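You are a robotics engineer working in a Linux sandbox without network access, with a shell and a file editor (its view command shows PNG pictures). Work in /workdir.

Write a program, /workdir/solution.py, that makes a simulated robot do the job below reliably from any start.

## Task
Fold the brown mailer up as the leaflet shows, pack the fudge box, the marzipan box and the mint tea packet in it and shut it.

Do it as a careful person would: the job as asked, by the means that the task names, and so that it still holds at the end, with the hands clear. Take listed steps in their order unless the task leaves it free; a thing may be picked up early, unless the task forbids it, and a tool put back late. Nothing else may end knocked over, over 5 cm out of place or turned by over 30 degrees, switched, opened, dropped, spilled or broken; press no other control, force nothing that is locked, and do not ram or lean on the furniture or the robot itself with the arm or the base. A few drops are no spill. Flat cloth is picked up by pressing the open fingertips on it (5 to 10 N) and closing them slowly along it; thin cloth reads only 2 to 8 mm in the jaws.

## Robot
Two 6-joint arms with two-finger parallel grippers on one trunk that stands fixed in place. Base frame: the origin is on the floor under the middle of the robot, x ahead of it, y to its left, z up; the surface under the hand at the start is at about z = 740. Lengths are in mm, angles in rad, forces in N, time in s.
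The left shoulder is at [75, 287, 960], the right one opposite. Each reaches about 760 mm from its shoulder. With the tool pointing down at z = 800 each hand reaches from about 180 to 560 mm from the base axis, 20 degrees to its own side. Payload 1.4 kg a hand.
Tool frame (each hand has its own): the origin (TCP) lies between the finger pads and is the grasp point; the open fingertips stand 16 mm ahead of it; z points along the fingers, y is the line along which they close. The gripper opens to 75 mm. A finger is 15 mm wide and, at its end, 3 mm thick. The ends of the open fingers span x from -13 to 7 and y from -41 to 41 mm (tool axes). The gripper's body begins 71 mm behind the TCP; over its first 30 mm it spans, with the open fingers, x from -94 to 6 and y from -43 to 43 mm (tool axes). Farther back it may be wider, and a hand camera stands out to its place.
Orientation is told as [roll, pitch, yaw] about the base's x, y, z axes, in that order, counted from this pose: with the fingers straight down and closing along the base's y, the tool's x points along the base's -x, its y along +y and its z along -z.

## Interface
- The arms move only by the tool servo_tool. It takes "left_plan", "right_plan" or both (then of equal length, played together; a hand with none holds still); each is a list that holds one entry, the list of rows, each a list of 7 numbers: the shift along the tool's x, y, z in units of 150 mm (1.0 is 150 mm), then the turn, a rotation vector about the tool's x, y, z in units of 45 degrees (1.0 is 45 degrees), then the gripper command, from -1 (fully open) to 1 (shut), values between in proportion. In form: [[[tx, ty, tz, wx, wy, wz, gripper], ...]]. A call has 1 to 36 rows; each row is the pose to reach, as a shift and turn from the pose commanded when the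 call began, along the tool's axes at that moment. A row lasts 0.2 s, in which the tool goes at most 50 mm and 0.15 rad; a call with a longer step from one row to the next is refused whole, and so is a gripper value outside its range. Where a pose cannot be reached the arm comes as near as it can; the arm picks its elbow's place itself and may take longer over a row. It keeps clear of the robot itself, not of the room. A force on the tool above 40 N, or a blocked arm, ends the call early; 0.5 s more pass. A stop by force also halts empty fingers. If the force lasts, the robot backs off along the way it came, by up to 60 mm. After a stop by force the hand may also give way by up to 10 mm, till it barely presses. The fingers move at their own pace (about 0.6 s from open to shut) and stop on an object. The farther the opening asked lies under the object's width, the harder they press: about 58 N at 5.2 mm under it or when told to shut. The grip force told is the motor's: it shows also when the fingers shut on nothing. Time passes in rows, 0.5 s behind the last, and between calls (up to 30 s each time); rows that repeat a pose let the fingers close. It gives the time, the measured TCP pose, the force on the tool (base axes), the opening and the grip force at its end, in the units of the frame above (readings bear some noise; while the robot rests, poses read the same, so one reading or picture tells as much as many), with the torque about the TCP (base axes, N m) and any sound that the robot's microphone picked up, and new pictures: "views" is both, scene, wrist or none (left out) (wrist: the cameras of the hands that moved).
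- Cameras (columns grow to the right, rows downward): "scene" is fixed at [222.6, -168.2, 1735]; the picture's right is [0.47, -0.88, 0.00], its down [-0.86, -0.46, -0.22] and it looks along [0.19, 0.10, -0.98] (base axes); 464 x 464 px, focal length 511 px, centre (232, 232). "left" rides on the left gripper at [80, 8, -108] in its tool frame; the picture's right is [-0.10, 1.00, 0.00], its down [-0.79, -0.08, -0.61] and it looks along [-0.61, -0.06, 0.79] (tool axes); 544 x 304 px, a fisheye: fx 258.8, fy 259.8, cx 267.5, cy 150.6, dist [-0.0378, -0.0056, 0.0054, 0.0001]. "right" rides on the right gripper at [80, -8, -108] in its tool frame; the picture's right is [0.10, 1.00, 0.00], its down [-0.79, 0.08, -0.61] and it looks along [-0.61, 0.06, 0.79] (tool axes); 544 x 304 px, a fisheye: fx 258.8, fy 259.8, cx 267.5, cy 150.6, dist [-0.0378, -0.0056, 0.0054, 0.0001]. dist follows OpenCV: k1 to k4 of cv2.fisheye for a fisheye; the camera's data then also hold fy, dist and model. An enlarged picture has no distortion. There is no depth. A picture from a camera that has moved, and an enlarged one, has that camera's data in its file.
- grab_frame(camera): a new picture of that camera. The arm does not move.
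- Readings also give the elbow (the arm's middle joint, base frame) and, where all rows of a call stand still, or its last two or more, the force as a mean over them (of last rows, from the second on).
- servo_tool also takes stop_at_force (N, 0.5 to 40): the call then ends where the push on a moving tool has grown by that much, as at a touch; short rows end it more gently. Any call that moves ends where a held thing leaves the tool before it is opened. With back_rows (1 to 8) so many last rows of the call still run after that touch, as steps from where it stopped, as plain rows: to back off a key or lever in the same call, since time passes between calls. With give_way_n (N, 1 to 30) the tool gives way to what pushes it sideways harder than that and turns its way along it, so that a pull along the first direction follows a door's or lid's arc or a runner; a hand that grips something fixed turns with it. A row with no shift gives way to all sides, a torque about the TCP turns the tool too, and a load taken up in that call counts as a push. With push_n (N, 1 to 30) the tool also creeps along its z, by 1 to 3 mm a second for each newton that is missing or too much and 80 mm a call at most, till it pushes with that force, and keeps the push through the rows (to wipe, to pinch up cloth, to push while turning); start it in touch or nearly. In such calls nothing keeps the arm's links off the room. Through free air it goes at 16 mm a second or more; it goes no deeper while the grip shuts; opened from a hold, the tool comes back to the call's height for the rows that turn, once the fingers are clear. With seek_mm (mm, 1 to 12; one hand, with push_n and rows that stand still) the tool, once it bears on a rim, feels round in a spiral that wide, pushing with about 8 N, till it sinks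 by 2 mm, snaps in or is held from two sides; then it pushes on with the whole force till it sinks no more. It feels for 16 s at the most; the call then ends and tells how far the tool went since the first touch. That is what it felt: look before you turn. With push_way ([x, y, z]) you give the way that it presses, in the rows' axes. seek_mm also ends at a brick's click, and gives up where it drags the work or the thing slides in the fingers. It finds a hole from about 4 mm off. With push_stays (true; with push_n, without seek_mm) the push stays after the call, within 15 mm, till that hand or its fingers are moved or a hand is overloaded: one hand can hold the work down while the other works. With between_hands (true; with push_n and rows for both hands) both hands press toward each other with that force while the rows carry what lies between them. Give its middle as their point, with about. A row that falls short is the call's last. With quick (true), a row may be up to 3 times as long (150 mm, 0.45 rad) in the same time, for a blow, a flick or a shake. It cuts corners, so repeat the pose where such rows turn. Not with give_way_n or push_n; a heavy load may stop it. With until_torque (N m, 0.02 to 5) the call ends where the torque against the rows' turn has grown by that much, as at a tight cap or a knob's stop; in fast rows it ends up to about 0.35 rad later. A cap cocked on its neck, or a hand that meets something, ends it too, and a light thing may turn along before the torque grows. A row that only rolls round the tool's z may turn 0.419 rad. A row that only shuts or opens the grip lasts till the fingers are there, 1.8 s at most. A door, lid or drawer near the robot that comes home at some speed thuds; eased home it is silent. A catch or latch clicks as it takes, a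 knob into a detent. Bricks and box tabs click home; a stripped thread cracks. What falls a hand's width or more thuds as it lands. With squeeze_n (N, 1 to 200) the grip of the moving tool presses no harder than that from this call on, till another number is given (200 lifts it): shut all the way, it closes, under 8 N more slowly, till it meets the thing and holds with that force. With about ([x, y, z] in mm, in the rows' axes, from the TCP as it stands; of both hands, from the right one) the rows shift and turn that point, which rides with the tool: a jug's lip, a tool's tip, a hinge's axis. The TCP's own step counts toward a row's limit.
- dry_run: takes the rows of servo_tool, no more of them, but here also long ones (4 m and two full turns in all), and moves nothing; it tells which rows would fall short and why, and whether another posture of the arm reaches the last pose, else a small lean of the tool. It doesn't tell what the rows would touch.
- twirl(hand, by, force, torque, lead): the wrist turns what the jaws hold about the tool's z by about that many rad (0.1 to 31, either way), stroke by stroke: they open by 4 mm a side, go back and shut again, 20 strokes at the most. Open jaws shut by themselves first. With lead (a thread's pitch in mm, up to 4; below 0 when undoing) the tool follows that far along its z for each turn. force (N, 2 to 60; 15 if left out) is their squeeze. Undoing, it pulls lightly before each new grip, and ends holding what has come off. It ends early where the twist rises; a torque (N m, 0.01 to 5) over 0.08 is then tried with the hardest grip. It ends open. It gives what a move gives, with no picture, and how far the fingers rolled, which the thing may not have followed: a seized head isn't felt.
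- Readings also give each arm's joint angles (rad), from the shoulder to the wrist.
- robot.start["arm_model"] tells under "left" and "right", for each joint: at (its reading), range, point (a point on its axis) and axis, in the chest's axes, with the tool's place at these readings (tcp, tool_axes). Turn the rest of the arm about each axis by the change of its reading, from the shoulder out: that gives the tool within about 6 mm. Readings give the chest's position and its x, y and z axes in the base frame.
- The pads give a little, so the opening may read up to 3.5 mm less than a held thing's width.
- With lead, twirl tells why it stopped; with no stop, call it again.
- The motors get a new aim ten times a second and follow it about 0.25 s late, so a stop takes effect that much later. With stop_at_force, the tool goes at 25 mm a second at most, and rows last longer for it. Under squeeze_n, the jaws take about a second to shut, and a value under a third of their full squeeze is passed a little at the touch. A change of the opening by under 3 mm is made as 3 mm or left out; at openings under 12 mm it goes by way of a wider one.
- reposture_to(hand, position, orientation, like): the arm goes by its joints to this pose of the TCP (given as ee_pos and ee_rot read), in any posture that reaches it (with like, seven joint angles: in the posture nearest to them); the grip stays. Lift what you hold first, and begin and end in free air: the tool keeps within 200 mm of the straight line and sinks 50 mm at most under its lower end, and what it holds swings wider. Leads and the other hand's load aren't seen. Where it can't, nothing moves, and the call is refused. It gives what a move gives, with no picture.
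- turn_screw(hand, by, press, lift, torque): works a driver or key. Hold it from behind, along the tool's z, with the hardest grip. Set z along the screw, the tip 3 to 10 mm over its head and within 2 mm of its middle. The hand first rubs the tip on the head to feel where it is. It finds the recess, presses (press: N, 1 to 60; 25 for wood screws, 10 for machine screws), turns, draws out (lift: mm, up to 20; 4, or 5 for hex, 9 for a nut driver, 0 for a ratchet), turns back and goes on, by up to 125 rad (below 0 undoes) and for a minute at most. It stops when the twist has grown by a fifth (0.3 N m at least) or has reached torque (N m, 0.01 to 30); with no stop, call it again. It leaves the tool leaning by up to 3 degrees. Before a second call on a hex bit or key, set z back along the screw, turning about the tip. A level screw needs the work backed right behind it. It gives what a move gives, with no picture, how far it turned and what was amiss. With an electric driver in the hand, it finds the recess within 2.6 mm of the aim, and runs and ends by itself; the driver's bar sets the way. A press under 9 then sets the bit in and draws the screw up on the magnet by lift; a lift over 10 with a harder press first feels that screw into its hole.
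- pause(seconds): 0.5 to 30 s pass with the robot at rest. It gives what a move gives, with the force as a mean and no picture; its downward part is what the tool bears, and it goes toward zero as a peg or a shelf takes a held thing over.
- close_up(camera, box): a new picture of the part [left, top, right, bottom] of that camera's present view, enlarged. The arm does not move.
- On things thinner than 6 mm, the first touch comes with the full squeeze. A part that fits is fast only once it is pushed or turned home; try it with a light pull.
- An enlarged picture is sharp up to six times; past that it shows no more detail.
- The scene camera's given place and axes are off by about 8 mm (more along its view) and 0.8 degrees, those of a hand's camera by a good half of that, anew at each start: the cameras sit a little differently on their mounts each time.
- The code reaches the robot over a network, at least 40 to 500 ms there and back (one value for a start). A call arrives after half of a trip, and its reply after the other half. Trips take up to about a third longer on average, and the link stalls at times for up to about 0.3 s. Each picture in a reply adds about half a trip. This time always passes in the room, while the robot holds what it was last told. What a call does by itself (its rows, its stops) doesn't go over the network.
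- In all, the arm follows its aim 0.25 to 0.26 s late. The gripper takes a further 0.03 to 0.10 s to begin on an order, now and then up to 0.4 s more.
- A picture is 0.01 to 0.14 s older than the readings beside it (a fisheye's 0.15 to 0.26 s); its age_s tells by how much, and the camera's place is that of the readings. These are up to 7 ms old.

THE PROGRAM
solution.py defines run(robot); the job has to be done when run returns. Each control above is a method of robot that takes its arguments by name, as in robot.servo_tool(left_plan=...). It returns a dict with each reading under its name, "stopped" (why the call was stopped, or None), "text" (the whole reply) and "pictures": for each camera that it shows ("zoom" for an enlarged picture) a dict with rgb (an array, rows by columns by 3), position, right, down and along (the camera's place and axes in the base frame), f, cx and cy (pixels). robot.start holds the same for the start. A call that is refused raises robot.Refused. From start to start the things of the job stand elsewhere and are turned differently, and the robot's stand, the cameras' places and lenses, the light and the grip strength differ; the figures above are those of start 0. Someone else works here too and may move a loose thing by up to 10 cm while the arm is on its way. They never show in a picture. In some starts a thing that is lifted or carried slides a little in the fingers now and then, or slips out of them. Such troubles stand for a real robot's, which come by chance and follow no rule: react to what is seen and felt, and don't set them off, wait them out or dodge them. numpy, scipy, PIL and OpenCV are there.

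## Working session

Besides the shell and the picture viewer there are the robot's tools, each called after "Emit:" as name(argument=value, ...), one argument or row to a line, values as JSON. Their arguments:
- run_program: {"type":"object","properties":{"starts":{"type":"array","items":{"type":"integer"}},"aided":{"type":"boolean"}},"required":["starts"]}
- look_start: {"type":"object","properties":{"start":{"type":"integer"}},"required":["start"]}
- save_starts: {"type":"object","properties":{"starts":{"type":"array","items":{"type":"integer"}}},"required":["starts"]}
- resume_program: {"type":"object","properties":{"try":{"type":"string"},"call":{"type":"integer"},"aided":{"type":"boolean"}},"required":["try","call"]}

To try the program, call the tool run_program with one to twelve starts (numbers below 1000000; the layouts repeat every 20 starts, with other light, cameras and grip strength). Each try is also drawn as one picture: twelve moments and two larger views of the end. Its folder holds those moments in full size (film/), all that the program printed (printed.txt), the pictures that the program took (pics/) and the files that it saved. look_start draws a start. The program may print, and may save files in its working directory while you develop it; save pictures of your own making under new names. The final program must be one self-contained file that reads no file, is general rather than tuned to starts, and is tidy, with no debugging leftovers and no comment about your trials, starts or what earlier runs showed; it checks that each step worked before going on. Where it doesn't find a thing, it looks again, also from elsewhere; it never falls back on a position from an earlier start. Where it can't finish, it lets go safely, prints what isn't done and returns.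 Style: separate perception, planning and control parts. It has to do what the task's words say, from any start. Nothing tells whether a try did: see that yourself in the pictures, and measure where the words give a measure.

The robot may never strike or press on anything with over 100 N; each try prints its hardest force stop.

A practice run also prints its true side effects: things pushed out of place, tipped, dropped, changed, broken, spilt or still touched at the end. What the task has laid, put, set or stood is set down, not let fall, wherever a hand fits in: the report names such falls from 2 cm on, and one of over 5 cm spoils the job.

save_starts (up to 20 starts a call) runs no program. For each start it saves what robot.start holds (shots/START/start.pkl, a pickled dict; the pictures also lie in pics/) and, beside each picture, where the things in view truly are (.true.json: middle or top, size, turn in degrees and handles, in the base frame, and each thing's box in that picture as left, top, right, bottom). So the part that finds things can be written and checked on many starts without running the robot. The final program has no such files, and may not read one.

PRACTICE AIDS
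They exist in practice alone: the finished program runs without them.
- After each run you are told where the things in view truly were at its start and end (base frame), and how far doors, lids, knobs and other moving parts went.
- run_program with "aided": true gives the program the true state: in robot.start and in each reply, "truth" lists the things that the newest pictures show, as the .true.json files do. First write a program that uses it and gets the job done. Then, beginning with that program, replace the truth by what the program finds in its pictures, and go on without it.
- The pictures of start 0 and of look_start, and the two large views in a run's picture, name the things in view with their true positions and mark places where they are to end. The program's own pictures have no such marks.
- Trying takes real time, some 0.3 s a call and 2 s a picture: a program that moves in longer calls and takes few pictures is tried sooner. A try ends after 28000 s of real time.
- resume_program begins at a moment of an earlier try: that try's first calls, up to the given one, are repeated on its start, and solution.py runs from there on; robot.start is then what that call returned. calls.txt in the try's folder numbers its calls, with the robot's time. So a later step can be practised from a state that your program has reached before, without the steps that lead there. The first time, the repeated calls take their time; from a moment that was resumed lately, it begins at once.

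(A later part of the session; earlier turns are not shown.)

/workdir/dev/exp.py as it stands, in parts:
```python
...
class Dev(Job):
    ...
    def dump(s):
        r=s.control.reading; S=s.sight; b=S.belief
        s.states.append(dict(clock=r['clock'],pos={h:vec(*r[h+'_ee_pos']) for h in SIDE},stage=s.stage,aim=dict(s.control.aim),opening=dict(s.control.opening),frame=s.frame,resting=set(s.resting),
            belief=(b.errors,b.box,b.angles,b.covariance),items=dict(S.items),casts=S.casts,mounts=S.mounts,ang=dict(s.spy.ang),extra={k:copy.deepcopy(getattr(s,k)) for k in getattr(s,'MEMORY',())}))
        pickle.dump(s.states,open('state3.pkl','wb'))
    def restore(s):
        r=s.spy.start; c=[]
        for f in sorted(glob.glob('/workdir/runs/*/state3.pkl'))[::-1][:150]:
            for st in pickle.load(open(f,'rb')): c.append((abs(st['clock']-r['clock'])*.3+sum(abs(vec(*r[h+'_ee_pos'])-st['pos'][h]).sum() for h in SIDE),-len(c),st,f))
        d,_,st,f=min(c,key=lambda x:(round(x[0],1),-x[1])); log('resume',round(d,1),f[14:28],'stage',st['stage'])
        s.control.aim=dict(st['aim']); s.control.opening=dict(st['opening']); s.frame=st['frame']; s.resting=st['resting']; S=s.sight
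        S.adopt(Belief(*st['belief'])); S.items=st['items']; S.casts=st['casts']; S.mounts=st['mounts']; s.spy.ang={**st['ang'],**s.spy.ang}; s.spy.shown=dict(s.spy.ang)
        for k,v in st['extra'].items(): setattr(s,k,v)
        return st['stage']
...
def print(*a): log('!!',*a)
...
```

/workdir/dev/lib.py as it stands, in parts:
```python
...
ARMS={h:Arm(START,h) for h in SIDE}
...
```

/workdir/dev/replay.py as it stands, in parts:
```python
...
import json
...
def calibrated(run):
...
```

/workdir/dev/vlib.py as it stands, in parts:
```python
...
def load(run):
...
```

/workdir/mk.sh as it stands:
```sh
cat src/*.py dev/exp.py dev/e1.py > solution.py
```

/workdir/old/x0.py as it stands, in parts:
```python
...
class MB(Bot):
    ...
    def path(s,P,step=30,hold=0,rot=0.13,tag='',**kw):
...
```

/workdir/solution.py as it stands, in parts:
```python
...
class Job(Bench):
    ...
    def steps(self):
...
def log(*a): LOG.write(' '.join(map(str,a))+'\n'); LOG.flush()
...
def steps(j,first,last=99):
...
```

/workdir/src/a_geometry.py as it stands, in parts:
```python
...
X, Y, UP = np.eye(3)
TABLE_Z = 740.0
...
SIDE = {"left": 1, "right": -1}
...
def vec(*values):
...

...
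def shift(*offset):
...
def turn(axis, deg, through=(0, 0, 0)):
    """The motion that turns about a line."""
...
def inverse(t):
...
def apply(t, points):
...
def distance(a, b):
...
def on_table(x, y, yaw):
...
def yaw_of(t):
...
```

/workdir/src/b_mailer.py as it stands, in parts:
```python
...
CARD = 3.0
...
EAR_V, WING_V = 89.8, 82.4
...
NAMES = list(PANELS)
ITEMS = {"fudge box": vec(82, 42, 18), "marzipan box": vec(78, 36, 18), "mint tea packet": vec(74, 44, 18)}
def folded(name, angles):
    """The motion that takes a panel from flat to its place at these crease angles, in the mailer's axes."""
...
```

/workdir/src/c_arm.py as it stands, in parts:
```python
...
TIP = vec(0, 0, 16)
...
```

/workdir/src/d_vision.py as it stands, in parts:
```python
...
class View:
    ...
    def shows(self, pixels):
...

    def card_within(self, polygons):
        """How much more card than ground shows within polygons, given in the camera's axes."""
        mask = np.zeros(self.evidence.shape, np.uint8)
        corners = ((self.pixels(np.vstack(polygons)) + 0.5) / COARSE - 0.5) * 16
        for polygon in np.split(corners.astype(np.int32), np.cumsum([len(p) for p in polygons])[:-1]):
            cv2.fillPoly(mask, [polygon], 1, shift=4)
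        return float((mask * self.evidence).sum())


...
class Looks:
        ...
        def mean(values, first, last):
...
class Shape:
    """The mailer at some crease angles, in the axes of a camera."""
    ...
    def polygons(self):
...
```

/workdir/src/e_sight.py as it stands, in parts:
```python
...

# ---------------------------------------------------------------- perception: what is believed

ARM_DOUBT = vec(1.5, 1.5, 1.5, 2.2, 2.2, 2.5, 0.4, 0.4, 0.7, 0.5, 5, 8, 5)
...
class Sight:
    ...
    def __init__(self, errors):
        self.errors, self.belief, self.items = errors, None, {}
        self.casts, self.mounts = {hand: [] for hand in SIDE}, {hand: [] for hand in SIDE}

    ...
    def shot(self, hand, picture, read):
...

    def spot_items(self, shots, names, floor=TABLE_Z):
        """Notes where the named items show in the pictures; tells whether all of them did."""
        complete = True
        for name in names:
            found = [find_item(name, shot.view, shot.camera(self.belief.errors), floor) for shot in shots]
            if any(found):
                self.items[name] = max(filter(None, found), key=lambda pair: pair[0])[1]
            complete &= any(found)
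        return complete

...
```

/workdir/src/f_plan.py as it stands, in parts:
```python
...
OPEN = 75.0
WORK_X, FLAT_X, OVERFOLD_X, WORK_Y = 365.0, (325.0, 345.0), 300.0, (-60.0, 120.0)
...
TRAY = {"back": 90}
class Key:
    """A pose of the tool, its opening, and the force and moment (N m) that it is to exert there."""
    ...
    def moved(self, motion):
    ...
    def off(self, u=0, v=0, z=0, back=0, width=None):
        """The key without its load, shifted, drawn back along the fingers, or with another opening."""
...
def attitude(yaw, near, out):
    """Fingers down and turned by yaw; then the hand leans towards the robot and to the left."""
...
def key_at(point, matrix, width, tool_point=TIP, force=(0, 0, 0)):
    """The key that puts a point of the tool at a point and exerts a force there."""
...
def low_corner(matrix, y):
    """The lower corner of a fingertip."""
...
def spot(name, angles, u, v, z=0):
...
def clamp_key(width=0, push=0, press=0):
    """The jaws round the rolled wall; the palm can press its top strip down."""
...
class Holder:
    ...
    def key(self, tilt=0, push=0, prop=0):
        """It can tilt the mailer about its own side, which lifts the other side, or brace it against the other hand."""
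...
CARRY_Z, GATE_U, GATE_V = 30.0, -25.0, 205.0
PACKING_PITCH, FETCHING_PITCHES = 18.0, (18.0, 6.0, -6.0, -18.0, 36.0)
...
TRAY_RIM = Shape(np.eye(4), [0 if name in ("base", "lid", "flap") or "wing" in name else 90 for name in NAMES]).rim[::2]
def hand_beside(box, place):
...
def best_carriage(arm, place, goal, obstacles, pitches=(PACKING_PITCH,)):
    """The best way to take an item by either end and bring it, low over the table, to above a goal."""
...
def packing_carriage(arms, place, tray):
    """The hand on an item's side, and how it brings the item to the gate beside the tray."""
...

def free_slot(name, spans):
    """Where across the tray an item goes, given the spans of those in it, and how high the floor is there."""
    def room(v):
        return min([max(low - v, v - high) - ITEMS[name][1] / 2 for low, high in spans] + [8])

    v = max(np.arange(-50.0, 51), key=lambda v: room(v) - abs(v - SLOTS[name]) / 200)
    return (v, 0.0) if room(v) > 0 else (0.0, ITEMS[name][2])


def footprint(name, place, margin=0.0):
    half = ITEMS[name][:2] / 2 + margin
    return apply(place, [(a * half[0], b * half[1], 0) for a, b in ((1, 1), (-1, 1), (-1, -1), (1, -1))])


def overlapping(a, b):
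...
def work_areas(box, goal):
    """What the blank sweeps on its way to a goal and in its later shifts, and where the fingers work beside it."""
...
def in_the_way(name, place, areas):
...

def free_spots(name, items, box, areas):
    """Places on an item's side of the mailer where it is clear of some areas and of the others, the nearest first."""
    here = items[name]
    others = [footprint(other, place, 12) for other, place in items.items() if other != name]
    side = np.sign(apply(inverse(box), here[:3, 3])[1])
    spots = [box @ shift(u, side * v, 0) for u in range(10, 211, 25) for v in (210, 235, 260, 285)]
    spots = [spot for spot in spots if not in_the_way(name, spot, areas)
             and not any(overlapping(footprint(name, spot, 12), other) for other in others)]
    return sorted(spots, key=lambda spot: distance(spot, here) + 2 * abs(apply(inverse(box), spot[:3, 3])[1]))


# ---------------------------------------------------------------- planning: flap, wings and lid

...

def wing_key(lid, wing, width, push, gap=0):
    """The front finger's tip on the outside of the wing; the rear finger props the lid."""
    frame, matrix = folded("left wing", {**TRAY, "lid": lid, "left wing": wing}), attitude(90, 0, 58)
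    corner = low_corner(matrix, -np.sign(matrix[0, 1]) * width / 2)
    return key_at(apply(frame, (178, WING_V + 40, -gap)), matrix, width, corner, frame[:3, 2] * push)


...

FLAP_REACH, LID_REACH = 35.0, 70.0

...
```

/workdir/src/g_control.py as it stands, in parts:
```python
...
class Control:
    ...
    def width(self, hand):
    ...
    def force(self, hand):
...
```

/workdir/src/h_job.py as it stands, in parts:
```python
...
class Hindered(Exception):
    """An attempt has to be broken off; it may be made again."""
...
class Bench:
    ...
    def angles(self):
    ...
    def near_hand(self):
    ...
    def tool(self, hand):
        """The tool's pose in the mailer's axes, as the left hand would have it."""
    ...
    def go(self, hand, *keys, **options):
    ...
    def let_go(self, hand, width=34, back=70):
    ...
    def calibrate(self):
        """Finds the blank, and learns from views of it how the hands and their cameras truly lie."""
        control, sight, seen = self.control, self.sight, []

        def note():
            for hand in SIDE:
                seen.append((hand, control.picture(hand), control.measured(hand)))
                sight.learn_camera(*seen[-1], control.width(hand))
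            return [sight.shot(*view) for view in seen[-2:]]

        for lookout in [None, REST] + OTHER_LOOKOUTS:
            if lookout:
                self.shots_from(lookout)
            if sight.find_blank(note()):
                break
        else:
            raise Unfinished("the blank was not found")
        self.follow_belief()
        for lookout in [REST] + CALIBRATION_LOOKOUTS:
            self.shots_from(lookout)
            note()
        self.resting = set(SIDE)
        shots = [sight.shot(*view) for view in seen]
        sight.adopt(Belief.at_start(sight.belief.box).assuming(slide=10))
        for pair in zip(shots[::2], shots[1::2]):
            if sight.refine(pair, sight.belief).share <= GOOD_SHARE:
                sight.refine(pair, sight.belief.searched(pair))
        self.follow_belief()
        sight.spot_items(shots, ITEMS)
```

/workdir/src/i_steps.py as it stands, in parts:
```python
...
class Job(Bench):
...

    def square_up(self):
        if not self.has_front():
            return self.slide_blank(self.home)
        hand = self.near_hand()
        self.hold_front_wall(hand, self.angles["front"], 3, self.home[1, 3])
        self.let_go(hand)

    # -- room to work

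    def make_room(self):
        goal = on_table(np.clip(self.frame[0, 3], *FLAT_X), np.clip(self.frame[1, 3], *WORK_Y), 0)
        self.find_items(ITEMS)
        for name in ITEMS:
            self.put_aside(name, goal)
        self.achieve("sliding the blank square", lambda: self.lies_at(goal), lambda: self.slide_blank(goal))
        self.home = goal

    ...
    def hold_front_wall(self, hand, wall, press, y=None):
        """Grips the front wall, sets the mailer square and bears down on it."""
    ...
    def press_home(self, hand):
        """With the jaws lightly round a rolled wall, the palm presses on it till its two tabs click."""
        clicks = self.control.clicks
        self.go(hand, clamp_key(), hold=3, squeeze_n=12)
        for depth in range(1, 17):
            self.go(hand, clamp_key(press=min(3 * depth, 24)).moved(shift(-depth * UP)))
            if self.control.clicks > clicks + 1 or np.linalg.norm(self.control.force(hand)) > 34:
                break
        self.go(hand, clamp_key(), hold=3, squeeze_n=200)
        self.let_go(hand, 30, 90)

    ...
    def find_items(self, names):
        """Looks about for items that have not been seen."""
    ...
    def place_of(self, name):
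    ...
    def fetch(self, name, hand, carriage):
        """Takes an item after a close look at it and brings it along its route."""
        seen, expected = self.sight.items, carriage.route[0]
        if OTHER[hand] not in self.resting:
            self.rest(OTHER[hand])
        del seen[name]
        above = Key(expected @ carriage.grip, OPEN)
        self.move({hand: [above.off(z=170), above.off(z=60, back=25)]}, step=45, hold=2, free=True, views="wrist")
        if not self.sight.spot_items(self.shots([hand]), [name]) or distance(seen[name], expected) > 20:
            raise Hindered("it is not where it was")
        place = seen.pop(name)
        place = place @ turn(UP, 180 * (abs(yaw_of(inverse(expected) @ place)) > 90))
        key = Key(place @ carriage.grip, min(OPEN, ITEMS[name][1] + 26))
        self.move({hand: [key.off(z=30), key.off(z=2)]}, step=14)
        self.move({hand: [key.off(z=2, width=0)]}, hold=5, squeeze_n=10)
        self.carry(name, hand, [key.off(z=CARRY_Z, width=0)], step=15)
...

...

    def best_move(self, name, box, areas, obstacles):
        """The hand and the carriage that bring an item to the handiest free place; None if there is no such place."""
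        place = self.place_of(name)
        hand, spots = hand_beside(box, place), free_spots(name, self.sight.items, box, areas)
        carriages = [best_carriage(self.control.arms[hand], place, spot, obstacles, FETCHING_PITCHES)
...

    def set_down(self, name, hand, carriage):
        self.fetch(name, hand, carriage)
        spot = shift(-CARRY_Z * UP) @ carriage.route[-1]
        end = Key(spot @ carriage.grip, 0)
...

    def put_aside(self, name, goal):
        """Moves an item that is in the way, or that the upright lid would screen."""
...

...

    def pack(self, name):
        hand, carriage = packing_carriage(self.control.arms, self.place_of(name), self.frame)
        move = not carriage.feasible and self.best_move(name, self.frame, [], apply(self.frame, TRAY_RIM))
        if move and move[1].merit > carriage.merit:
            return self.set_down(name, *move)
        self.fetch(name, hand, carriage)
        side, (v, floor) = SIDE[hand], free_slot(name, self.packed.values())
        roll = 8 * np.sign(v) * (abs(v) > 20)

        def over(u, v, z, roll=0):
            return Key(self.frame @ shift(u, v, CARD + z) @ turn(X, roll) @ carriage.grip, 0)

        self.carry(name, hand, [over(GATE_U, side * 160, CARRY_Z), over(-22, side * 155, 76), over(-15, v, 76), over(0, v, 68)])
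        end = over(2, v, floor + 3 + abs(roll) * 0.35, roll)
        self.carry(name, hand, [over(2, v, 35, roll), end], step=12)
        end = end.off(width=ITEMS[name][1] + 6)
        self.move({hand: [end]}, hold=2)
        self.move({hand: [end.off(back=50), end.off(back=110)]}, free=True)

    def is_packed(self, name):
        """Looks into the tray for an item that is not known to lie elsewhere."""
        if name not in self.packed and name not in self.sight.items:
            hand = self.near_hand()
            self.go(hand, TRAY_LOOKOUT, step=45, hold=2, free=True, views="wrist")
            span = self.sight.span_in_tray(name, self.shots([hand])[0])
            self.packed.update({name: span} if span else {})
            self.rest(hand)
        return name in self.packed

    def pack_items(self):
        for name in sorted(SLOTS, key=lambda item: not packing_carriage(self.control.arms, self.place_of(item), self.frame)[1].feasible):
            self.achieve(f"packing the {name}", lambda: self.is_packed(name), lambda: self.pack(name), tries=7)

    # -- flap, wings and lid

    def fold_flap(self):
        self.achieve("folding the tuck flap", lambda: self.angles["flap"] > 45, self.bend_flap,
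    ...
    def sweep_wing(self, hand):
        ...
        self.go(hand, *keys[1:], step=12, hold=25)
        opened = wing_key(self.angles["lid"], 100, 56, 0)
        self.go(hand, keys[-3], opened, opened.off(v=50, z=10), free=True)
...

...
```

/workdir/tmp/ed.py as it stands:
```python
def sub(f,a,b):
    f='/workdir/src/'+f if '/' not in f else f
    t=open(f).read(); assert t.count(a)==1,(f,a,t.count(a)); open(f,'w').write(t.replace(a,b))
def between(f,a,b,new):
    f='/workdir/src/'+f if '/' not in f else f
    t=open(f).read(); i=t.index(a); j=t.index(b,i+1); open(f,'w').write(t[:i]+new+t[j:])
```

```bash
cd /workdir && cat > tmp/p1.py <<'E'
import sys; sys.path.insert(0,'tmp')
from ed import *
between('f_plan.py','def wing_key(','FLAP_REACH, LID','''def wing_key(lid, wing, width, push=0, reach=40, gap=0):
    """The front finger's tip on the outside of the wing; the rear finger props the lid."""
    frame, matrix = folded("left wing", {**TRAY, "lid": lid, "left wing": wing}), attitude(90, 0, 58)
    corner = low_corner(matrix, -np.sign(matrix[0, 1]) * width / 2)
    return key_at(apply(frame, (180, WING_V + reach, -gap)), matrix, width, corner, frame[:3, 2] * push)


def wing_sweep(lid, angle):
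    rows = ((28, 52, 3, 41), (52, 54, 3, 40), (80, 54, 4, 36), (100, 52, 5, 37), (118, 46, 5), (135, 36, 4), (150, 26, 2),
            (160, 13))
    return [wing_key(lid, angle, 54, gap=gap) for gap in (25, 5)] + [wing_key(lid, *row) for row in rows if row[0] > angle + 5]


''')
sub('i_steps.py','wing_key(self.angles["lid"], 100, 56, 0)','wing_key(self.angles["lid"], 100, 56)')

# ground map
sub('e_sight.py','''# ---------------------------------------------------------------- perception: what is believed
''','''# ---------------------------------------------------------------- perception: the free table

class Ground:
    """A map of the free table: plain ground that reaches to the blank with no edge between, and what lies on it."""

    CELL = 5.0
    XS, YS = np.arange(150, 750, CELL), np.arange(-550, 550, CELL)

    def __init__(self, blank, sightings):
        points = np.stack(np.meshgrid(self.XS, self.YS, [TABLE_Z], indexing="ij"), -1).reshape(-1, 3)
        self.free, votes = self.cells(blank, 15), 0
        beside = (self.cells(blank, 25) & ~self.cells(blank, 10)).ravel()
        for view, camera in sightings:
            pixels = view.pixels(apply(inverse(camera), points))
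            shown, patches = view.shows(pixels), np.zeros(len(points), int)
            patches[shown] = view.plain_patches()[tuple(np.int32(pixels[shown]).T[::-1])]
            votes += (patches > 0) & (np.bincount(patches, beside)[patches] >= 8)
        self.free |= votes.reshape(self.free.shape) >= 2

    def cells(self, polygons, margin=0):
        mask = np.zeros((len(self.XS), len(self.YS)), np.uint8)
        for polygon in polygons:
            cv2.fillPoly(mask, [np.int32(np.round((polygon[:, 1::-1] - (self.YS[0], self.XS[0])) / self.CELL))], 1)
        return ndimage.distance_transform_edt(mask == 0) * self.CELL <= margin

    def add(self, polygons):
        self.free = ndimage.binary_closing(self.free | self.cells(polygons, 12), iterations=4)

    def share_free(self, polygon):
        return self.free[self.cells([polygon])].mean()

    def middle(self, y):
        """The middle of the free table's width where the mailer is worked, or as near to it as 60 mm from y."""
        free = self.YS[self.free[(self.XS > 290) & (self.XS < 450)].mean(0) > 0.4]
        return np.clip((free.min(initial=y) + free.max(initial=y)) / 2, y - 60, y + 60)


# ---------------------------------------------------------------- perception: what is believed
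''')
sub('d_vision.py','''    def card_within(self, polygons):''','''    def plain_patches(self):
        """Numbers the stretches of the picture that show no edge, no card and no hand; the rest is 0."""
        slopes = [cv2.Sobel(cv2.GaussianBlur(layer, (0, 0), 1.2), cv2.CV_32F, *way, scale=1 / 8)
                  for layer in (self.light, self.red, self.yellow) for way in ((1, 0), (0, 1))]
        plain = (np.linalg.norm(slopes, axis=0) < 0.03) & (self.card < 0.3) & (self.dark < 0.5)
        return ndimage.label(ndimage.minimum_filter(plain, 3))[0]

    def card_within(self, polygons):''')
sub('e_sight.py','self.errors, self.belief, self.items = errors, None, {}','self.errors, self.belief, self.ground, self.items = errors, None, None, {}')
sub('e_sight.py','''    def spot_items(self''','''    def map_ground(self, shots):
        blank = Shape(self.belief.box, np.zeros(len(NAMES))).polygons()
        self.ground = Ground(blank, [(shot.view, shot.camera(self.belief.errors)) for shot in shots])

    def spot_items(self''')
sub('h_job.py','''        sight.spot_items(shots, ITEMS)''','''        sight.map_ground(shots)
        sight.spot_items(shots, ITEMS)''')
sub('i_steps.py','''        goal = on_table(np.clip(self.frame[0, 3], *FLAT_X), np.clip(self.frame[1, 3], *WORK_Y), 0)
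        self.find_items(ITEMS)
''','''        self.find_items(ITEMS)
        self.sight.ground.add([footprint(*item) for item in self.sight.items.items()])
        goal = on_table(np.clip(self.frame[0, 3], *FLAT_X), np.clip(self.sight.ground.middle(self.frame[1, 3]), *WORK_Y), 0)
''')
sub('i_steps.py','free_spots(name, self.sight.items, box, areas)','free_spots(name, self.sight.items, self.sight.ground, box, areas)')
between('f_plan.py','def free_spots','# -----','''def free_spots(name, items, ground, box, areas):
    """Places on an item's side of the mailer with room for it and the fingers, outside some areas; the nearest first."""
    here = items[name]
    others = [footprint(other, place, 12) for other, place in items.items() if other != name]
    side = np.sign(apply(inverse(box), here[:3, 3])[1])
    spots = [box @ shift(u, side * v, 0) for u in range(10, 236, 25) for v in range(210, 290, 15)]
    spots = [spot for spot in spots if not in_the_way(name, spot, areas)
             and not any(overlapping(footprint(name, spot, 12), other) for other in others)
             and ground.share_free(footprint(name, spot, (4, 22))) > 0.97]
    return sorted(spots, key=lambda spot: distance(spot, here) + 2 * abs(apply(inverse(box), spot[:3, 3])[1]))


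''')
sub('f_plan.py','half = ITEMS[name][:2] / 2 + margin','half = ITEMS[name][:2] / 2 + np.asarray(margin)')
sub('/workdir/dev/exp.py',"items=dict(S.items),casts","ground=S.ground and S.ground.free,items=dict(S.items),casts")
sub('/workdir/dev/exp.py',"        for k,v in st['extra'].items()","        S.ground=Ground.__new__(Ground); S.ground.free=st['ground'] if st.get('ground') is not None else np.ones((120,220),bool)\n        for k,v in st['extra'].items()")
E
python3 tmp/p1.py; cat tmp/c2.py; grep -n "def polygons" -A6 src/d_vision.py
```

```text
import sys,json; sys.path.insert(0,'/workdir/dev')
from lib import *
for s in range(20):
    T=json.load(open(glob.glob(f'/workdir/shots/{s}/pics/*scene.true.json')[0]))
    T=[v for v in T.values() if isinstance(v,list) and v and isinstance(v[0],dict)][0] if isinstance(T,dict) else T
    T={t['name']:t for t in T}
    for c in ('left','right'):
        U=json.load(open(glob.glob(f'/workdir/shots/{s}/pics/*{c}.true.json')[0])); U=[v for v in U.values() if isinstance(v,list) and v and isinstance(v[0],dict)]
        for t in (U[0] if U else []): T.setdefault(t['name'],t)
    m=T['brown mailer']; box=on_table(*m['centre'][:2],m['yaw']+90); goal=on_table(np.clip(box[0,3],*FLAT_X),np.clip(box[1,3],*WORK_Y),0)
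    items={n:on_table(*T[n]['centre'][:2],T[n]['yaw']) for n in ITEMS if n in T}; A=work_areas(box,goal); o=''
    for n in items:
        if in_the_way(n,items[n],A):
            sp=free_spots(n,items,goal,A); h=hand_beside(goal,items[n])
            cs=[best_carriage(ARMS[h],items[n],q,np.zeros((0,3)),FETCHING_PITCHES) for q in sp[:3]+sp[3::8]]
            c=max(cs,key=lambda w:w.feasible or w.merit); o+=' %s %s>%s m%.2f'%(n[:4],items[n][:2,3].round(),c.route[-1][:2,3].round(),c.merit); items[n]=shift(-30*UP)@c.route[-1]
    print(s,box[:2,3],round(yaw_of(box)),len(items),o)
271:    def polygons(self):
272-        return [self.rim[RIM_PANEL == index][::2] for index in range(len(NAMES))]
273-
274-    def depths(self, points):
275-        """How far the ray towards each point goes to each panel; infinite where it misses."""
276-        faces = np.vstack([faces @ inverse(frame) for faces, frame in zip(FACES, self.frames)]).astype(np.float32)
277-        slope = faces[:, :3] @ (points.T / np.linalg.norm(points, axis=1)).astype(np.float32) + np.float32(1e-9)
```

```bash
cd /workdir && cat > tmp/c3.py <<'E'
import sys,json,time; sys.path.insert(0,'/workdir/dev')
from replay import *
RUNS={2:'114_start2',4:'114_start4',7:'114_start7',10:'114_start10',1:'106_start1',3:'106_start3',5:'088_start5'}
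for s in range(20):
    T={}
    for c in ('scene','left','right'):
        for t in json.load(open(glob.glob(f'/workdir/shots/{s}/pics/*{c}.true.json')[0]))['things']: T.setdefault(t['name'],t)
    m=T['brown mailer']; box=on_table(*m['centre'][:2],m['yaw']+90)
    items={n:on_table(*T[n]['centre'][:2],T[n]['yaw']) for n in ITEMS if n in T}
    ref=T['long slat']['centre'][:2]+vec(0,44) if 'long slat' in T else vec(T['waste strainer']['centre'][0]+100,T['waste strainer']['centre'][1]-146-644) if 'waste strainer' in T else None
    if s in RUNS: c,S,shots,d=calibrated(RUNS[s]); S.map_ground(shots); G=S.ground; G.add([footprint(*i) for i in items.items()])
    elif ref is None: print(s,'?'); continue
    else:
        G=Ground.__new__(Ground); Xg,Yg=np.meshgrid(G.XS,G.YS,indexing='ij'); G.free=(Yg>ref[1])&((Yg<ref[1]+620)|(Xg>ref[0]+70))&((Xg<ref[0]+220)|(Yg<ref[1]+70)|(Yg>ref[1]+520)); G.add([footprint(*i) for i in items.items()])
    goal=on_table(np.clip(box[0,3],*FLAT_X),np.clip(G.middle(box[1,3]),*WORK_Y),0); A=work_areas(box,goal); o=''; t0=time.time()
    for n in items:
        if in_the_way(n,items[n],A):
            sp=free_spots(n,items,G,goal,A); h=hand_beside(goal,items[n])
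            cs=[best_carriage(ARMS[h],items[n],q,np.zeros((0,3)),FETCHING_PITCHES) for q in sp[:3]+sp[3::8]]
            if not cs: o+=' %s NONE'%n[:4]; continue
            c=max(cs,key=lambda w:w.feasible or w.merit); o+=' %s %s>%s(%d) m%.2f'%(n[:4],items[n][:2,3].round(),c.route[-1][:2,3].round(),len(sp),c.merit); items[n]=shift(-30*UP)@c.route[-1]
    o+=' | pack '+' '.join('%.2f'%packing_carriage(ARMS,p,on_table(365,goal[1,3],0))[1].merit for p in items.values())
    print(s,'*' if s in RUNS else '',box[:2,3],round(yaw_of(box)),ref,'y>%.0f'%goal[1,3],o.replace('.',''),'%.0fs'%(time.time()-t0))
E
python3 tmp/c3.py | sed 's/  */ /g'
```

```text
0 [307. -45.] 25 [ 361. -359.] y>-48 marz NONE | pack 115 101 113 0s
1 * [379. 29.] 13 None y>15 fudg [516 246]>[480 240](4) m116 marz NONE mint [ 530 -155]>[ 530 -195](10) m115 | pack 114 115 113 1s
2 * [343. 41.] 31 None y>70 | pack 111 101 115 0s
3 * [354. 169.] 1 None y>120 fudg [527 356]>[530 345](8) m115 | pack 114 114 005 0s
4 * [273. -35.] -8 None y>-30 fudg [462 206]>[510 180](19) m115 | pack 113 101 116 1s
5 * [386. 24.] -7 [ 461. -309.] y>15 marz NONE | pack 113 116 113 0s
6 ?
7 * [377. -80.] -10 [ 411. -409.] y>-60 | pack 111 101 114 0s
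8 ?
9 ?
10 * [364. 125.] -30 None y>70 | pack 112 114 116 0s
11 ?
12 ?
13 [328. 97.] -7 [ 361. -259.] y>48 mint [ 445 -132]>[ 513 -162](9) m116 | pack 116 116 113 0s
14 ?
15 ?
16 ?
17 [408. -32.] 35 [ 411. -339.] y>22 | pack 116 -012 116 0s
18 [300. 17.] -15 [ 411. -339.] y>-28 marz [ 438 -219]>[ 510 -238](15) m116 | pack 116 113 109 1s
19 ?
```

```bash
cd /workdir && ./lg 114_start2 150 9-9 | tail -14 | cut -c1-130;  ./lg 114_start2 150 4-4 | head -16 | tail -10
```

```text
187 L[31 87 21] F[-5 2 21] w9/53 M[374 33]0 Rin=6 Rout=12 Rtop=7
188 R[5 -87 71] F[0 -3 5] w60 Rfe=90 Rin=11 Rout=90 Rtop=45
189 R[25 -83 15] F[-17 -4 29] w24/8 M[387 39]6
190 R[25 -82 17] F[-9 -7 20] w20/50
191 R[26 -81 19] F[-4 -2 7] w21/53 M[387 40]6 Rtop=81
192 R[26 -82 21] F[-6 -4 -2] w18/53 Rtop=76
193 R[32 -86 24] F[-6 -3 10] w9/53 M[385 41]5 Rtop=69
194 R[32 -87 22] F[-11 -4 16] w9/13
195 R[32 -86 21] F[-8 1 18] w9/14 {'heard': 'click, click'}
196 R[33 -86 22] F[-12 -4 13] w9/53
197 R[-30 -88 71] F[1 0 -4] w30 M[383 40]4 Rtop=91
198 L[-29 92 81] F[1 -1 -2] w30 M[383 39]4 Rin=89
199 L[-39 212 171] F[-5 0 -2] w75 R[-46 -212 173] F[-6 -1 -1] w75
S@199 n2 sh0.89 Rout=93~1.6 d[-6 0]-0.6 Rout:93/90 Rtop:82/91 Rin:96/89
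74 L[-7 41 6] F[-5 1 22] w60
75 R[75 -94 84] F[0 -1 3] w30
 glance sh0.98/57 [-2 -4 0] d[-1 4]0.1
76 R[78 -92 33] F[-2 -2 2] w30
77 R[79 -92 32] F[-8 -5 1] w2
78 R[55 -91 37] F[2 0 17] w2 Rbe=90 back=29
79 R[34 -91 33] F[10 -1 17] w2 M[342 37]-1 back=43
80
81 R[50 -91 44] F[-5 -5 -6] w2 M[340 38]-2 t1 back=26
82 R[32 -90 120] F[2 -1 -4] w34 M[340 38]-2 Rbe=88 back=18
```

```bash
cd /workdir && for f in runs/*/log.txt; do grep -H "^END" $f | grep -o "^runs/[0-9]*_start[0-9]*\|'[LR]top': [789][0-9]\|'[LR]in': [0-9]*" | tr '\n' ' ' | grep top | sed "s/runs.//;s/'//g;s/: /=/g"; done | grep -v "top=0" | tail -22
```

```text
090_start5 Rin=92 Rtop=88 Lin=99 Ltop=80 
091_start5 Rin=92 Rtop=88 Lin=99 Ltop=80 
092_start5 Rin=84 Rtop=95 Lin=92 Ltop=87 
093_start5 Rin=92 Rtop=88 Lin=99 Ltop=80 
094_start5 Rin=92 Rtop=88 Lin=99 Ltop=80 
095_start5 Rin=92 Rtop=88 Lin=99 Ltop=80 
096_start5 Rin=92 Rtop=88 Lin=99 Ltop=80 
107_start3 Ltop=84 Rin=99 Rtop=80 Lin=95 
108_start3 Ltop=88 Rin=98 Rtop=81 Lin=91 
109_start3 Ltop=81 Rin=99 Rtop=80 Lin=98 
110_start1 Ltop=79 Lin=100 Rin=98 Rtop=81 
114_start10 Rin=99 Rtop=80 Ltop=78 Lin=101 
114_start2 Ltop=80 Rtop=91 Lin=99 Rin=88 
114_start4 Ltop=80 Lin=99 Rin=101 Rtop=78 
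114_start7 Rin=100 Rtop=79 Ltop=81 Lin=99 
115_start4 Ltop=80 Lin=99 Rin=101 Rtop=78 
```

```bash
cd /workdir && for s in 4 7 10; do ./lg 114_start$s 100 8-9 | grep -B5 -A2 "click" | grep "^[0-9]" | cut -d' ' -f2- | sed 's/M\[[^]]*\][-0-9]*//' | tr '\n' ';' ; echo; done
```

```text
R[23 -92 20] F[-2 0 0] w9/14;R[23 -92 19] F[0 1 3] w9/14;R[23 -93 18] F[-3 -1 9] w9/14;R[23 -93 17] F[-8 0 17] w9/15 Rin=111 Rtop=69;R[23 -94 17] F[-8 -1 20] w9/14 Rin=108 Rtop=72;R[23 -94 15] F[-10 -1 24] w9/16 Rin=100 Rtop=80 {'heard': 'click, click'};R[24 -93 20] F[2 4 -5] w8/56  t1;R[-40 -95 82] F[1 0 -4] w31  Rtop=79;L[29 79 24] F[-15 4 22] w25/19 Lin=63 Ltop=97 ;L[31 84 27] F[-3 -3 5] w9/56 Lin=107 Ltop=73 ;L[31 85 27] F[-1 -5 0] w9/14;L[31 85 26] F[-2 -2 7] w9/14;L[31 86 25] F[-6 -1 12] w9/14;L[31 86 24] F[-8 0 15] w9/14 Lin=100 Ltop=80 {'heard': 'click, click'};L[31 85 26] F[-1 -2 -2] w9/56;L[-31 87 89] F[4 -4 -2] w30  back=88;
R[22 -88 16] F[-13 -3 25] w24/7 Lbe=87  Rin=85 Rtop=81;R[23 -91 19] F[-3 -3 12] w9/58  Rin=109 Rtop=71;R[23 -93 19] F[-2 0 9] w9/14 Rbe=90;R[23 -93 18] F[-9 -4 10] w9/14 Rin=107 Rtop=73;R[23 -93 17] F[-10 -3 19] w9/15 Rin=106 Rtop=74;R[23 -94 17] F[-8 0 24] w9/14 Rin=101 Rtop=80 {'heard': 'click, click'};R[25 -93 19] F[-5 -1 -4] w9/58 ;R[-37 -95 79] F[1 0 -5] w30 front=88;L[26 83 24] F[-15 4 20] w26/16 R[28 -92 21] F[4 0 8] w9/58 Lin=62 Ltop=97 ;L[28 88 26] F[-5 -2 5] w9/58 Lin=107 Ltop=73 ;L[28 88 25] F[-7 3 4] w9/13;L[28 89 25] F[-5 -3 8] w9/14;L[27 89 24] F[-6 1 11] w9/14;L[28 89 23] F[-10 4 15] w9/14 Lin=100 Ltop=80 {'heard': 'click, click'};L[28 88 25] F[-7 2 0] w9/58;L[-38 87 84] F[2 -3 -1] w30 ;
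L[27 89 20] F[3 -4 0] w9/14 back=90;L[26 88 19] F[2 -2 11] w9/14;L[27 89 19] F[-7 0 19] w9/13 Ltop=69;L[26 89 18] F[-8 -1 19] w9/14 Lin=107 Ltop=74;L[26 90 17] F[-11 -1 28] w9/14 Lin=101 Ltop=79;L[26 90 15] F[-15 -1 30] w9/14 {'heard': 'click, click'};L[29 89 20] F[-2 -1 -2] w9/54 Ltop=81 ;L[-30 92 81] F[1 0 -3] w30 ;R[28 -87 26] F[-3 3 2] w9/55  Rin=108 Rtop=72;R[29 -88 26] F[-2 6 2] w10/14 ;R[28 -88 25] F[-2 0 8] w10/13;R[28 -88 24] F[-6 -3 12] w10/13;R[28 -89 23] F[-6 0 16] w10/13 Rin=104 Rtop=76;R[28 -89 21] F[-9 -3 18] w10/14 Rin=100 Rtop=80 {'heard': 'click, click'};R[29 -87 24] F[-3 2 -1] w9/54;R[-34 -89 83] F[0 0 -4] w30 ;
```

```bash
cd /workdir && cat > tmp/p1.py <<'E'
import sys; sys.path.insert(0,'tmp')
from ed import *
between('i_steps.py','''        self.move({hand: [key.off(z=30), key.off(z=2)]}, step=14)''','''    def best_move''','''        self.move({hand: [key.off(z=45)]})
        if not self.lower(hand, key.off(z=2)):
            seen[name] = place
            raise Hindered("the fingers do not get down beside it")
        self.move({hand: [key.off(z=2, width=0)]}, hold=5, squeeze_n=10)
        route = [Key(t @ carriage.grip, 0) for t in carriage.route[2:]]
        if not (self.carry(name, hand, [key.off(z=CARRY_Z, width=0)], step=15) and self.carry(name, hand, route)):
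            self.put_down(name, hand)
            raise Hindered("it was held up on its way")

    def check_item(self, name, hand):
        if abs(self.control.width(hand) - ITEMS[name][1]) > 6:
            raise Hindered("it is not in the hand")

    def carry(self, name, hand, keys, **options):
        """Leads a held item through keys; tells whether it got to the end."""
        arrived = self.control.move({hand: keys}, through_slips=False, **options)
        self.check_item(name, hand)
        return arrived

    def lower(self, hand, *keys):
        """Goes down gently till a touch; tells whether the hand got about as low as the last key."""
        self.control.move({hand: keys}, step=10, through_slips=False, stop_at_force=18)
        return self.control.tool(hand)[2, 3] < keys[-1].t[2, 3] + 6

    def put_down(self, name, hand):
        """Sets a held item on the table below it and lets go."""
        here = Key(self.control.tool(hand), 0)
        self.lower(hand, here.off(z=TABLE_Z + 5 - apply(here.t, TIP)[2]))
        self.check_item(name, hand)
        opened = Key(self.control.tool(hand), ITEMS[name][1] + 16)
        self.move({hand: [opened, opened, opened.off(z=90, width=OPEN)]}, free=True)

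''')
between('i_steps.py','''        spot = shift(-CARRY_Z * UP) @ carriage.route[-1]''','''    def put_aside''','''        self.put_down(name, hand)
        self.sight.items[name] = shift(-CARRY_Z * UP) @ carriage.route[-1]

''')
between('i_steps.py','''    def pack(self, name):''','''    def is_packed''','''    def pack(self, name):
        """Packs an item; if the hand has no room for that, first moves the item or the tray."""
        arms, place = self.control.arms, self.place_of(name)
        hand, carriage = packing_carriage(arms, place, self.frame)
        if not carriage.feasible:
            move, y = self.best_move(name, self.frame, [], apply(self.frame, TRAY_RIM)), handier_y(arms, place, self.frame)
            if y is not None and not (move and move[1].feasible):
                return self.shift_tray(y)
            if move and move[1].merit > carriage.merit:
                return self.set_down(name, *move)
        self.fetch(name, hand, carriage)
        self.lay_in(name, hand, carriage.grip)

    def lay_in(self, name, hand, grip):
        """Lifts a held item over the side wall and lays it in a free slot; if it is held up, takes it out again."""
        side, (v, floor) = SIDE[hand], free_slot(name, self.packed.values())
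        roll = 8 * np.sign(v) * (abs(v) > 20)

        def over(u, v, z, roll=0):
            return Key(self.frame @ shift(u, v, CARD + z) @ turn(X, roll) @ grip, 0)

        way_in = [over(GATE_U, side * 160, CARRY_Z), over(-22, side * 155, 76), over(-15, v, 76), over(0, v, 68)]
        end = over(2, v, floor + 3 + abs(roll) * 0.35, roll)
        arrived = self.carry(name, hand, way_in) and self.lower(hand, over(2, v, 35, roll), end)
        self.check_item(name, hand)
        if not arrived:
            here = Key(self.control.tool(hand), 0)
            way_out = [over(-22, side * 160, 84), over(GATE_U, side * GATE_V, 84), over(GATE_U, side * GATE_V, CARRY_Z)]
            self.carry(name, hand, [here.off(z=way_out[0].t[2, 3] - here.t[2, 3])] + way_out)
            self.put_down(name, hand)
            raise Hindered("it does not go in")
        end = end.off(width=ITEMS[name][1] + 6)
        self.move({hand: [end]}, hold=2)
        self.move({hand: [end.off(back=50), end.off(back=110)]}, free=True)

''')
between('i_steps.py','''        hand = self.near_hand()
        self.hold_front_wall(hand, self.angles["front"], 3''','''    # -- room''','''        self.shift_tray(np.clip(self.frame[1, 3], *WORK_Y) if self.locked else self.home[1, 3])

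    def shift_tray(self, y):
        hand = self.near_hand()
        self.hold_front_wall(hand, self.angles["front"], 3, y)
        self.let_go(hand)

''')
sub('f_plan.py','''def free_slot(''','''def handier_y(arms, place, tray):
    """The nearest place across the table for the tray at which an item can be packed; None if there is none."""
    ys = sorted(range(-90, 151, 30), key=lambda y: abs(y - tray[1, 3]))
    return next((y for y in ys if packing_carriage(arms, place, on_table(WORK_X, y, 0))[1].feasible), None)


def free_slot(''')
sub('f_plan.py','''# ---------------------------------------------------------------- planning: flap, wings''','''def work_place(box, items, ground):
    """Where the flat blank is worked: near the middle of the free table, with few items to be moved out of the way."""
    def trouble(goal):
        areas = work_areas(box, goal)
        hindering = [name for name, place in items.items() if in_the_way(name, place, areas)]
        return abs(goal[1, 3] - middle) + sum(25 if free_spots(name, items, ground, goal, areas) else 200 for name in hindering)

    x, middle = np.clip(box[0, 3], *FLAT_X), ground.middle(box[1, 3])
    return min((on_table(x, np.clip(middle + aside, *WORK_Y), 0) for aside in range(-40, 41, 10)), key=trouble)


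# ---------------------------------------------------------------- planning: flap, wings''')
sub('i_steps.py','on_table(np.clip(self.frame[0, 3], *FLAT_X), np.clip(self.sight.ground.middle(self.frame[1, 3]), *WORK_Y), 0)','work_place(self.frame, self.sight.items, self.sight.ground)')
sub('i_steps.py','''        for depth in range(1, 17):
            self.go(hand, clamp_key(press=min(3 * depth, 24)).moved(shift(-depth * UP)))
            if self.control.clicks > clicks + 1 or np.linalg.norm(self.control.force(hand)) > 34:
                break
''','''        beyond = 0
        for depth in range(1, 19):
            self.go(hand, clamp_key(press=min(3 * depth, 24)).moved(shift(-depth * UP)))
            beyond += self.control.clicks > clicks + 1
            if beyond > 3 or np.linalg.norm(self.control.force(hand)) > 33:
                break
''')
sub('/workdir/tmp/c3.py',"goal=on_table(np.clip(box[0,3],*FLAT_X),np.clip(G.middle(box[1,3]),*WORK_Y),0); A=work_areas(box,goal); o=''; t0=time.time()","t0=time.time(); goal=work_place(box,items,G); A=work_areas(box,goal); o='mid %d'%G.middle(box[1,3])")
E
python3 tmp/p1.py; python3 tmp/c3.py | sed 's/  */ /g' | grep -v '?'
```

```text
0 [307. -45.] 25 [ 361. -359.] y>-58 mid -47 marz [ 251 -256]>[ 460 -312](1) m113 | pack 115 116 112 0s
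1 * [379. 29.] 13 None y>35 mid 15 fudg [516 246]>[480 260](2) m116 | pack 114 115 099 1s
2 * [343. 41.] 31 None y>70 mid 70 | pack 111 101 115 0s
3 * [354. 169.] 1 None y>120 mid 120 fudg [527 356]>[530 345](8) m115 | pack 114 114 005 1s
4 * [273. -35.] -8 None y>-30 mid -30 fudg [462 206]>[510 180](19) m115 | pack 113 101 116 1s
5 * [386. 24.] -7 [ 461. -309.] y>35 mid 15 | pack 112 116 114 0s
7 * [377. -80.] -10 [ 411. -409.] y>-60 mid -75 | pack 111 101 114 0s
10 * [364. 125.] -30 None y>70 mid 70 | pack 112 114 116 0s
13 [328. 97.] -7 [ 361. -259.] y>48 mid 47 mint [ 445 -132]>[ 513 -162](9) m116 | pack 116 116 113 1s
17 [408. -32.] 35 [ 411. -339.] y>22 mid 22 | pack 116 -012 116 0s
18 [300. 17.] -15 [ 411. -339.] y>-28 mid -27 marz [ 438 -219]>[ 510 -238](15) m116 | pack 116 113 109 1s
```

```bash
cd /workdir && cat > dev/e1.py <<'E'
FIX=False; WATCH=tuple(range(8,15))
def fine(j,stage,least=5):
    go=j.go
    def g(h,*keys,**k):
        if j.stage in stage and len(keys)>=least:
            for q in keys[:-1]: go(h,q,**{**k,'hold':1}); log('    want',apply(q.t,TIP).round())
            return go(h,keys[-1],**k)
        return go(h,*keys,**k)
    j.go=g
def main(j,first): steps(j,first)
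E
sh mk.sh; python3 -m pyflakes solution.py 2>/dev/null | head
```

```text
(no output)
```

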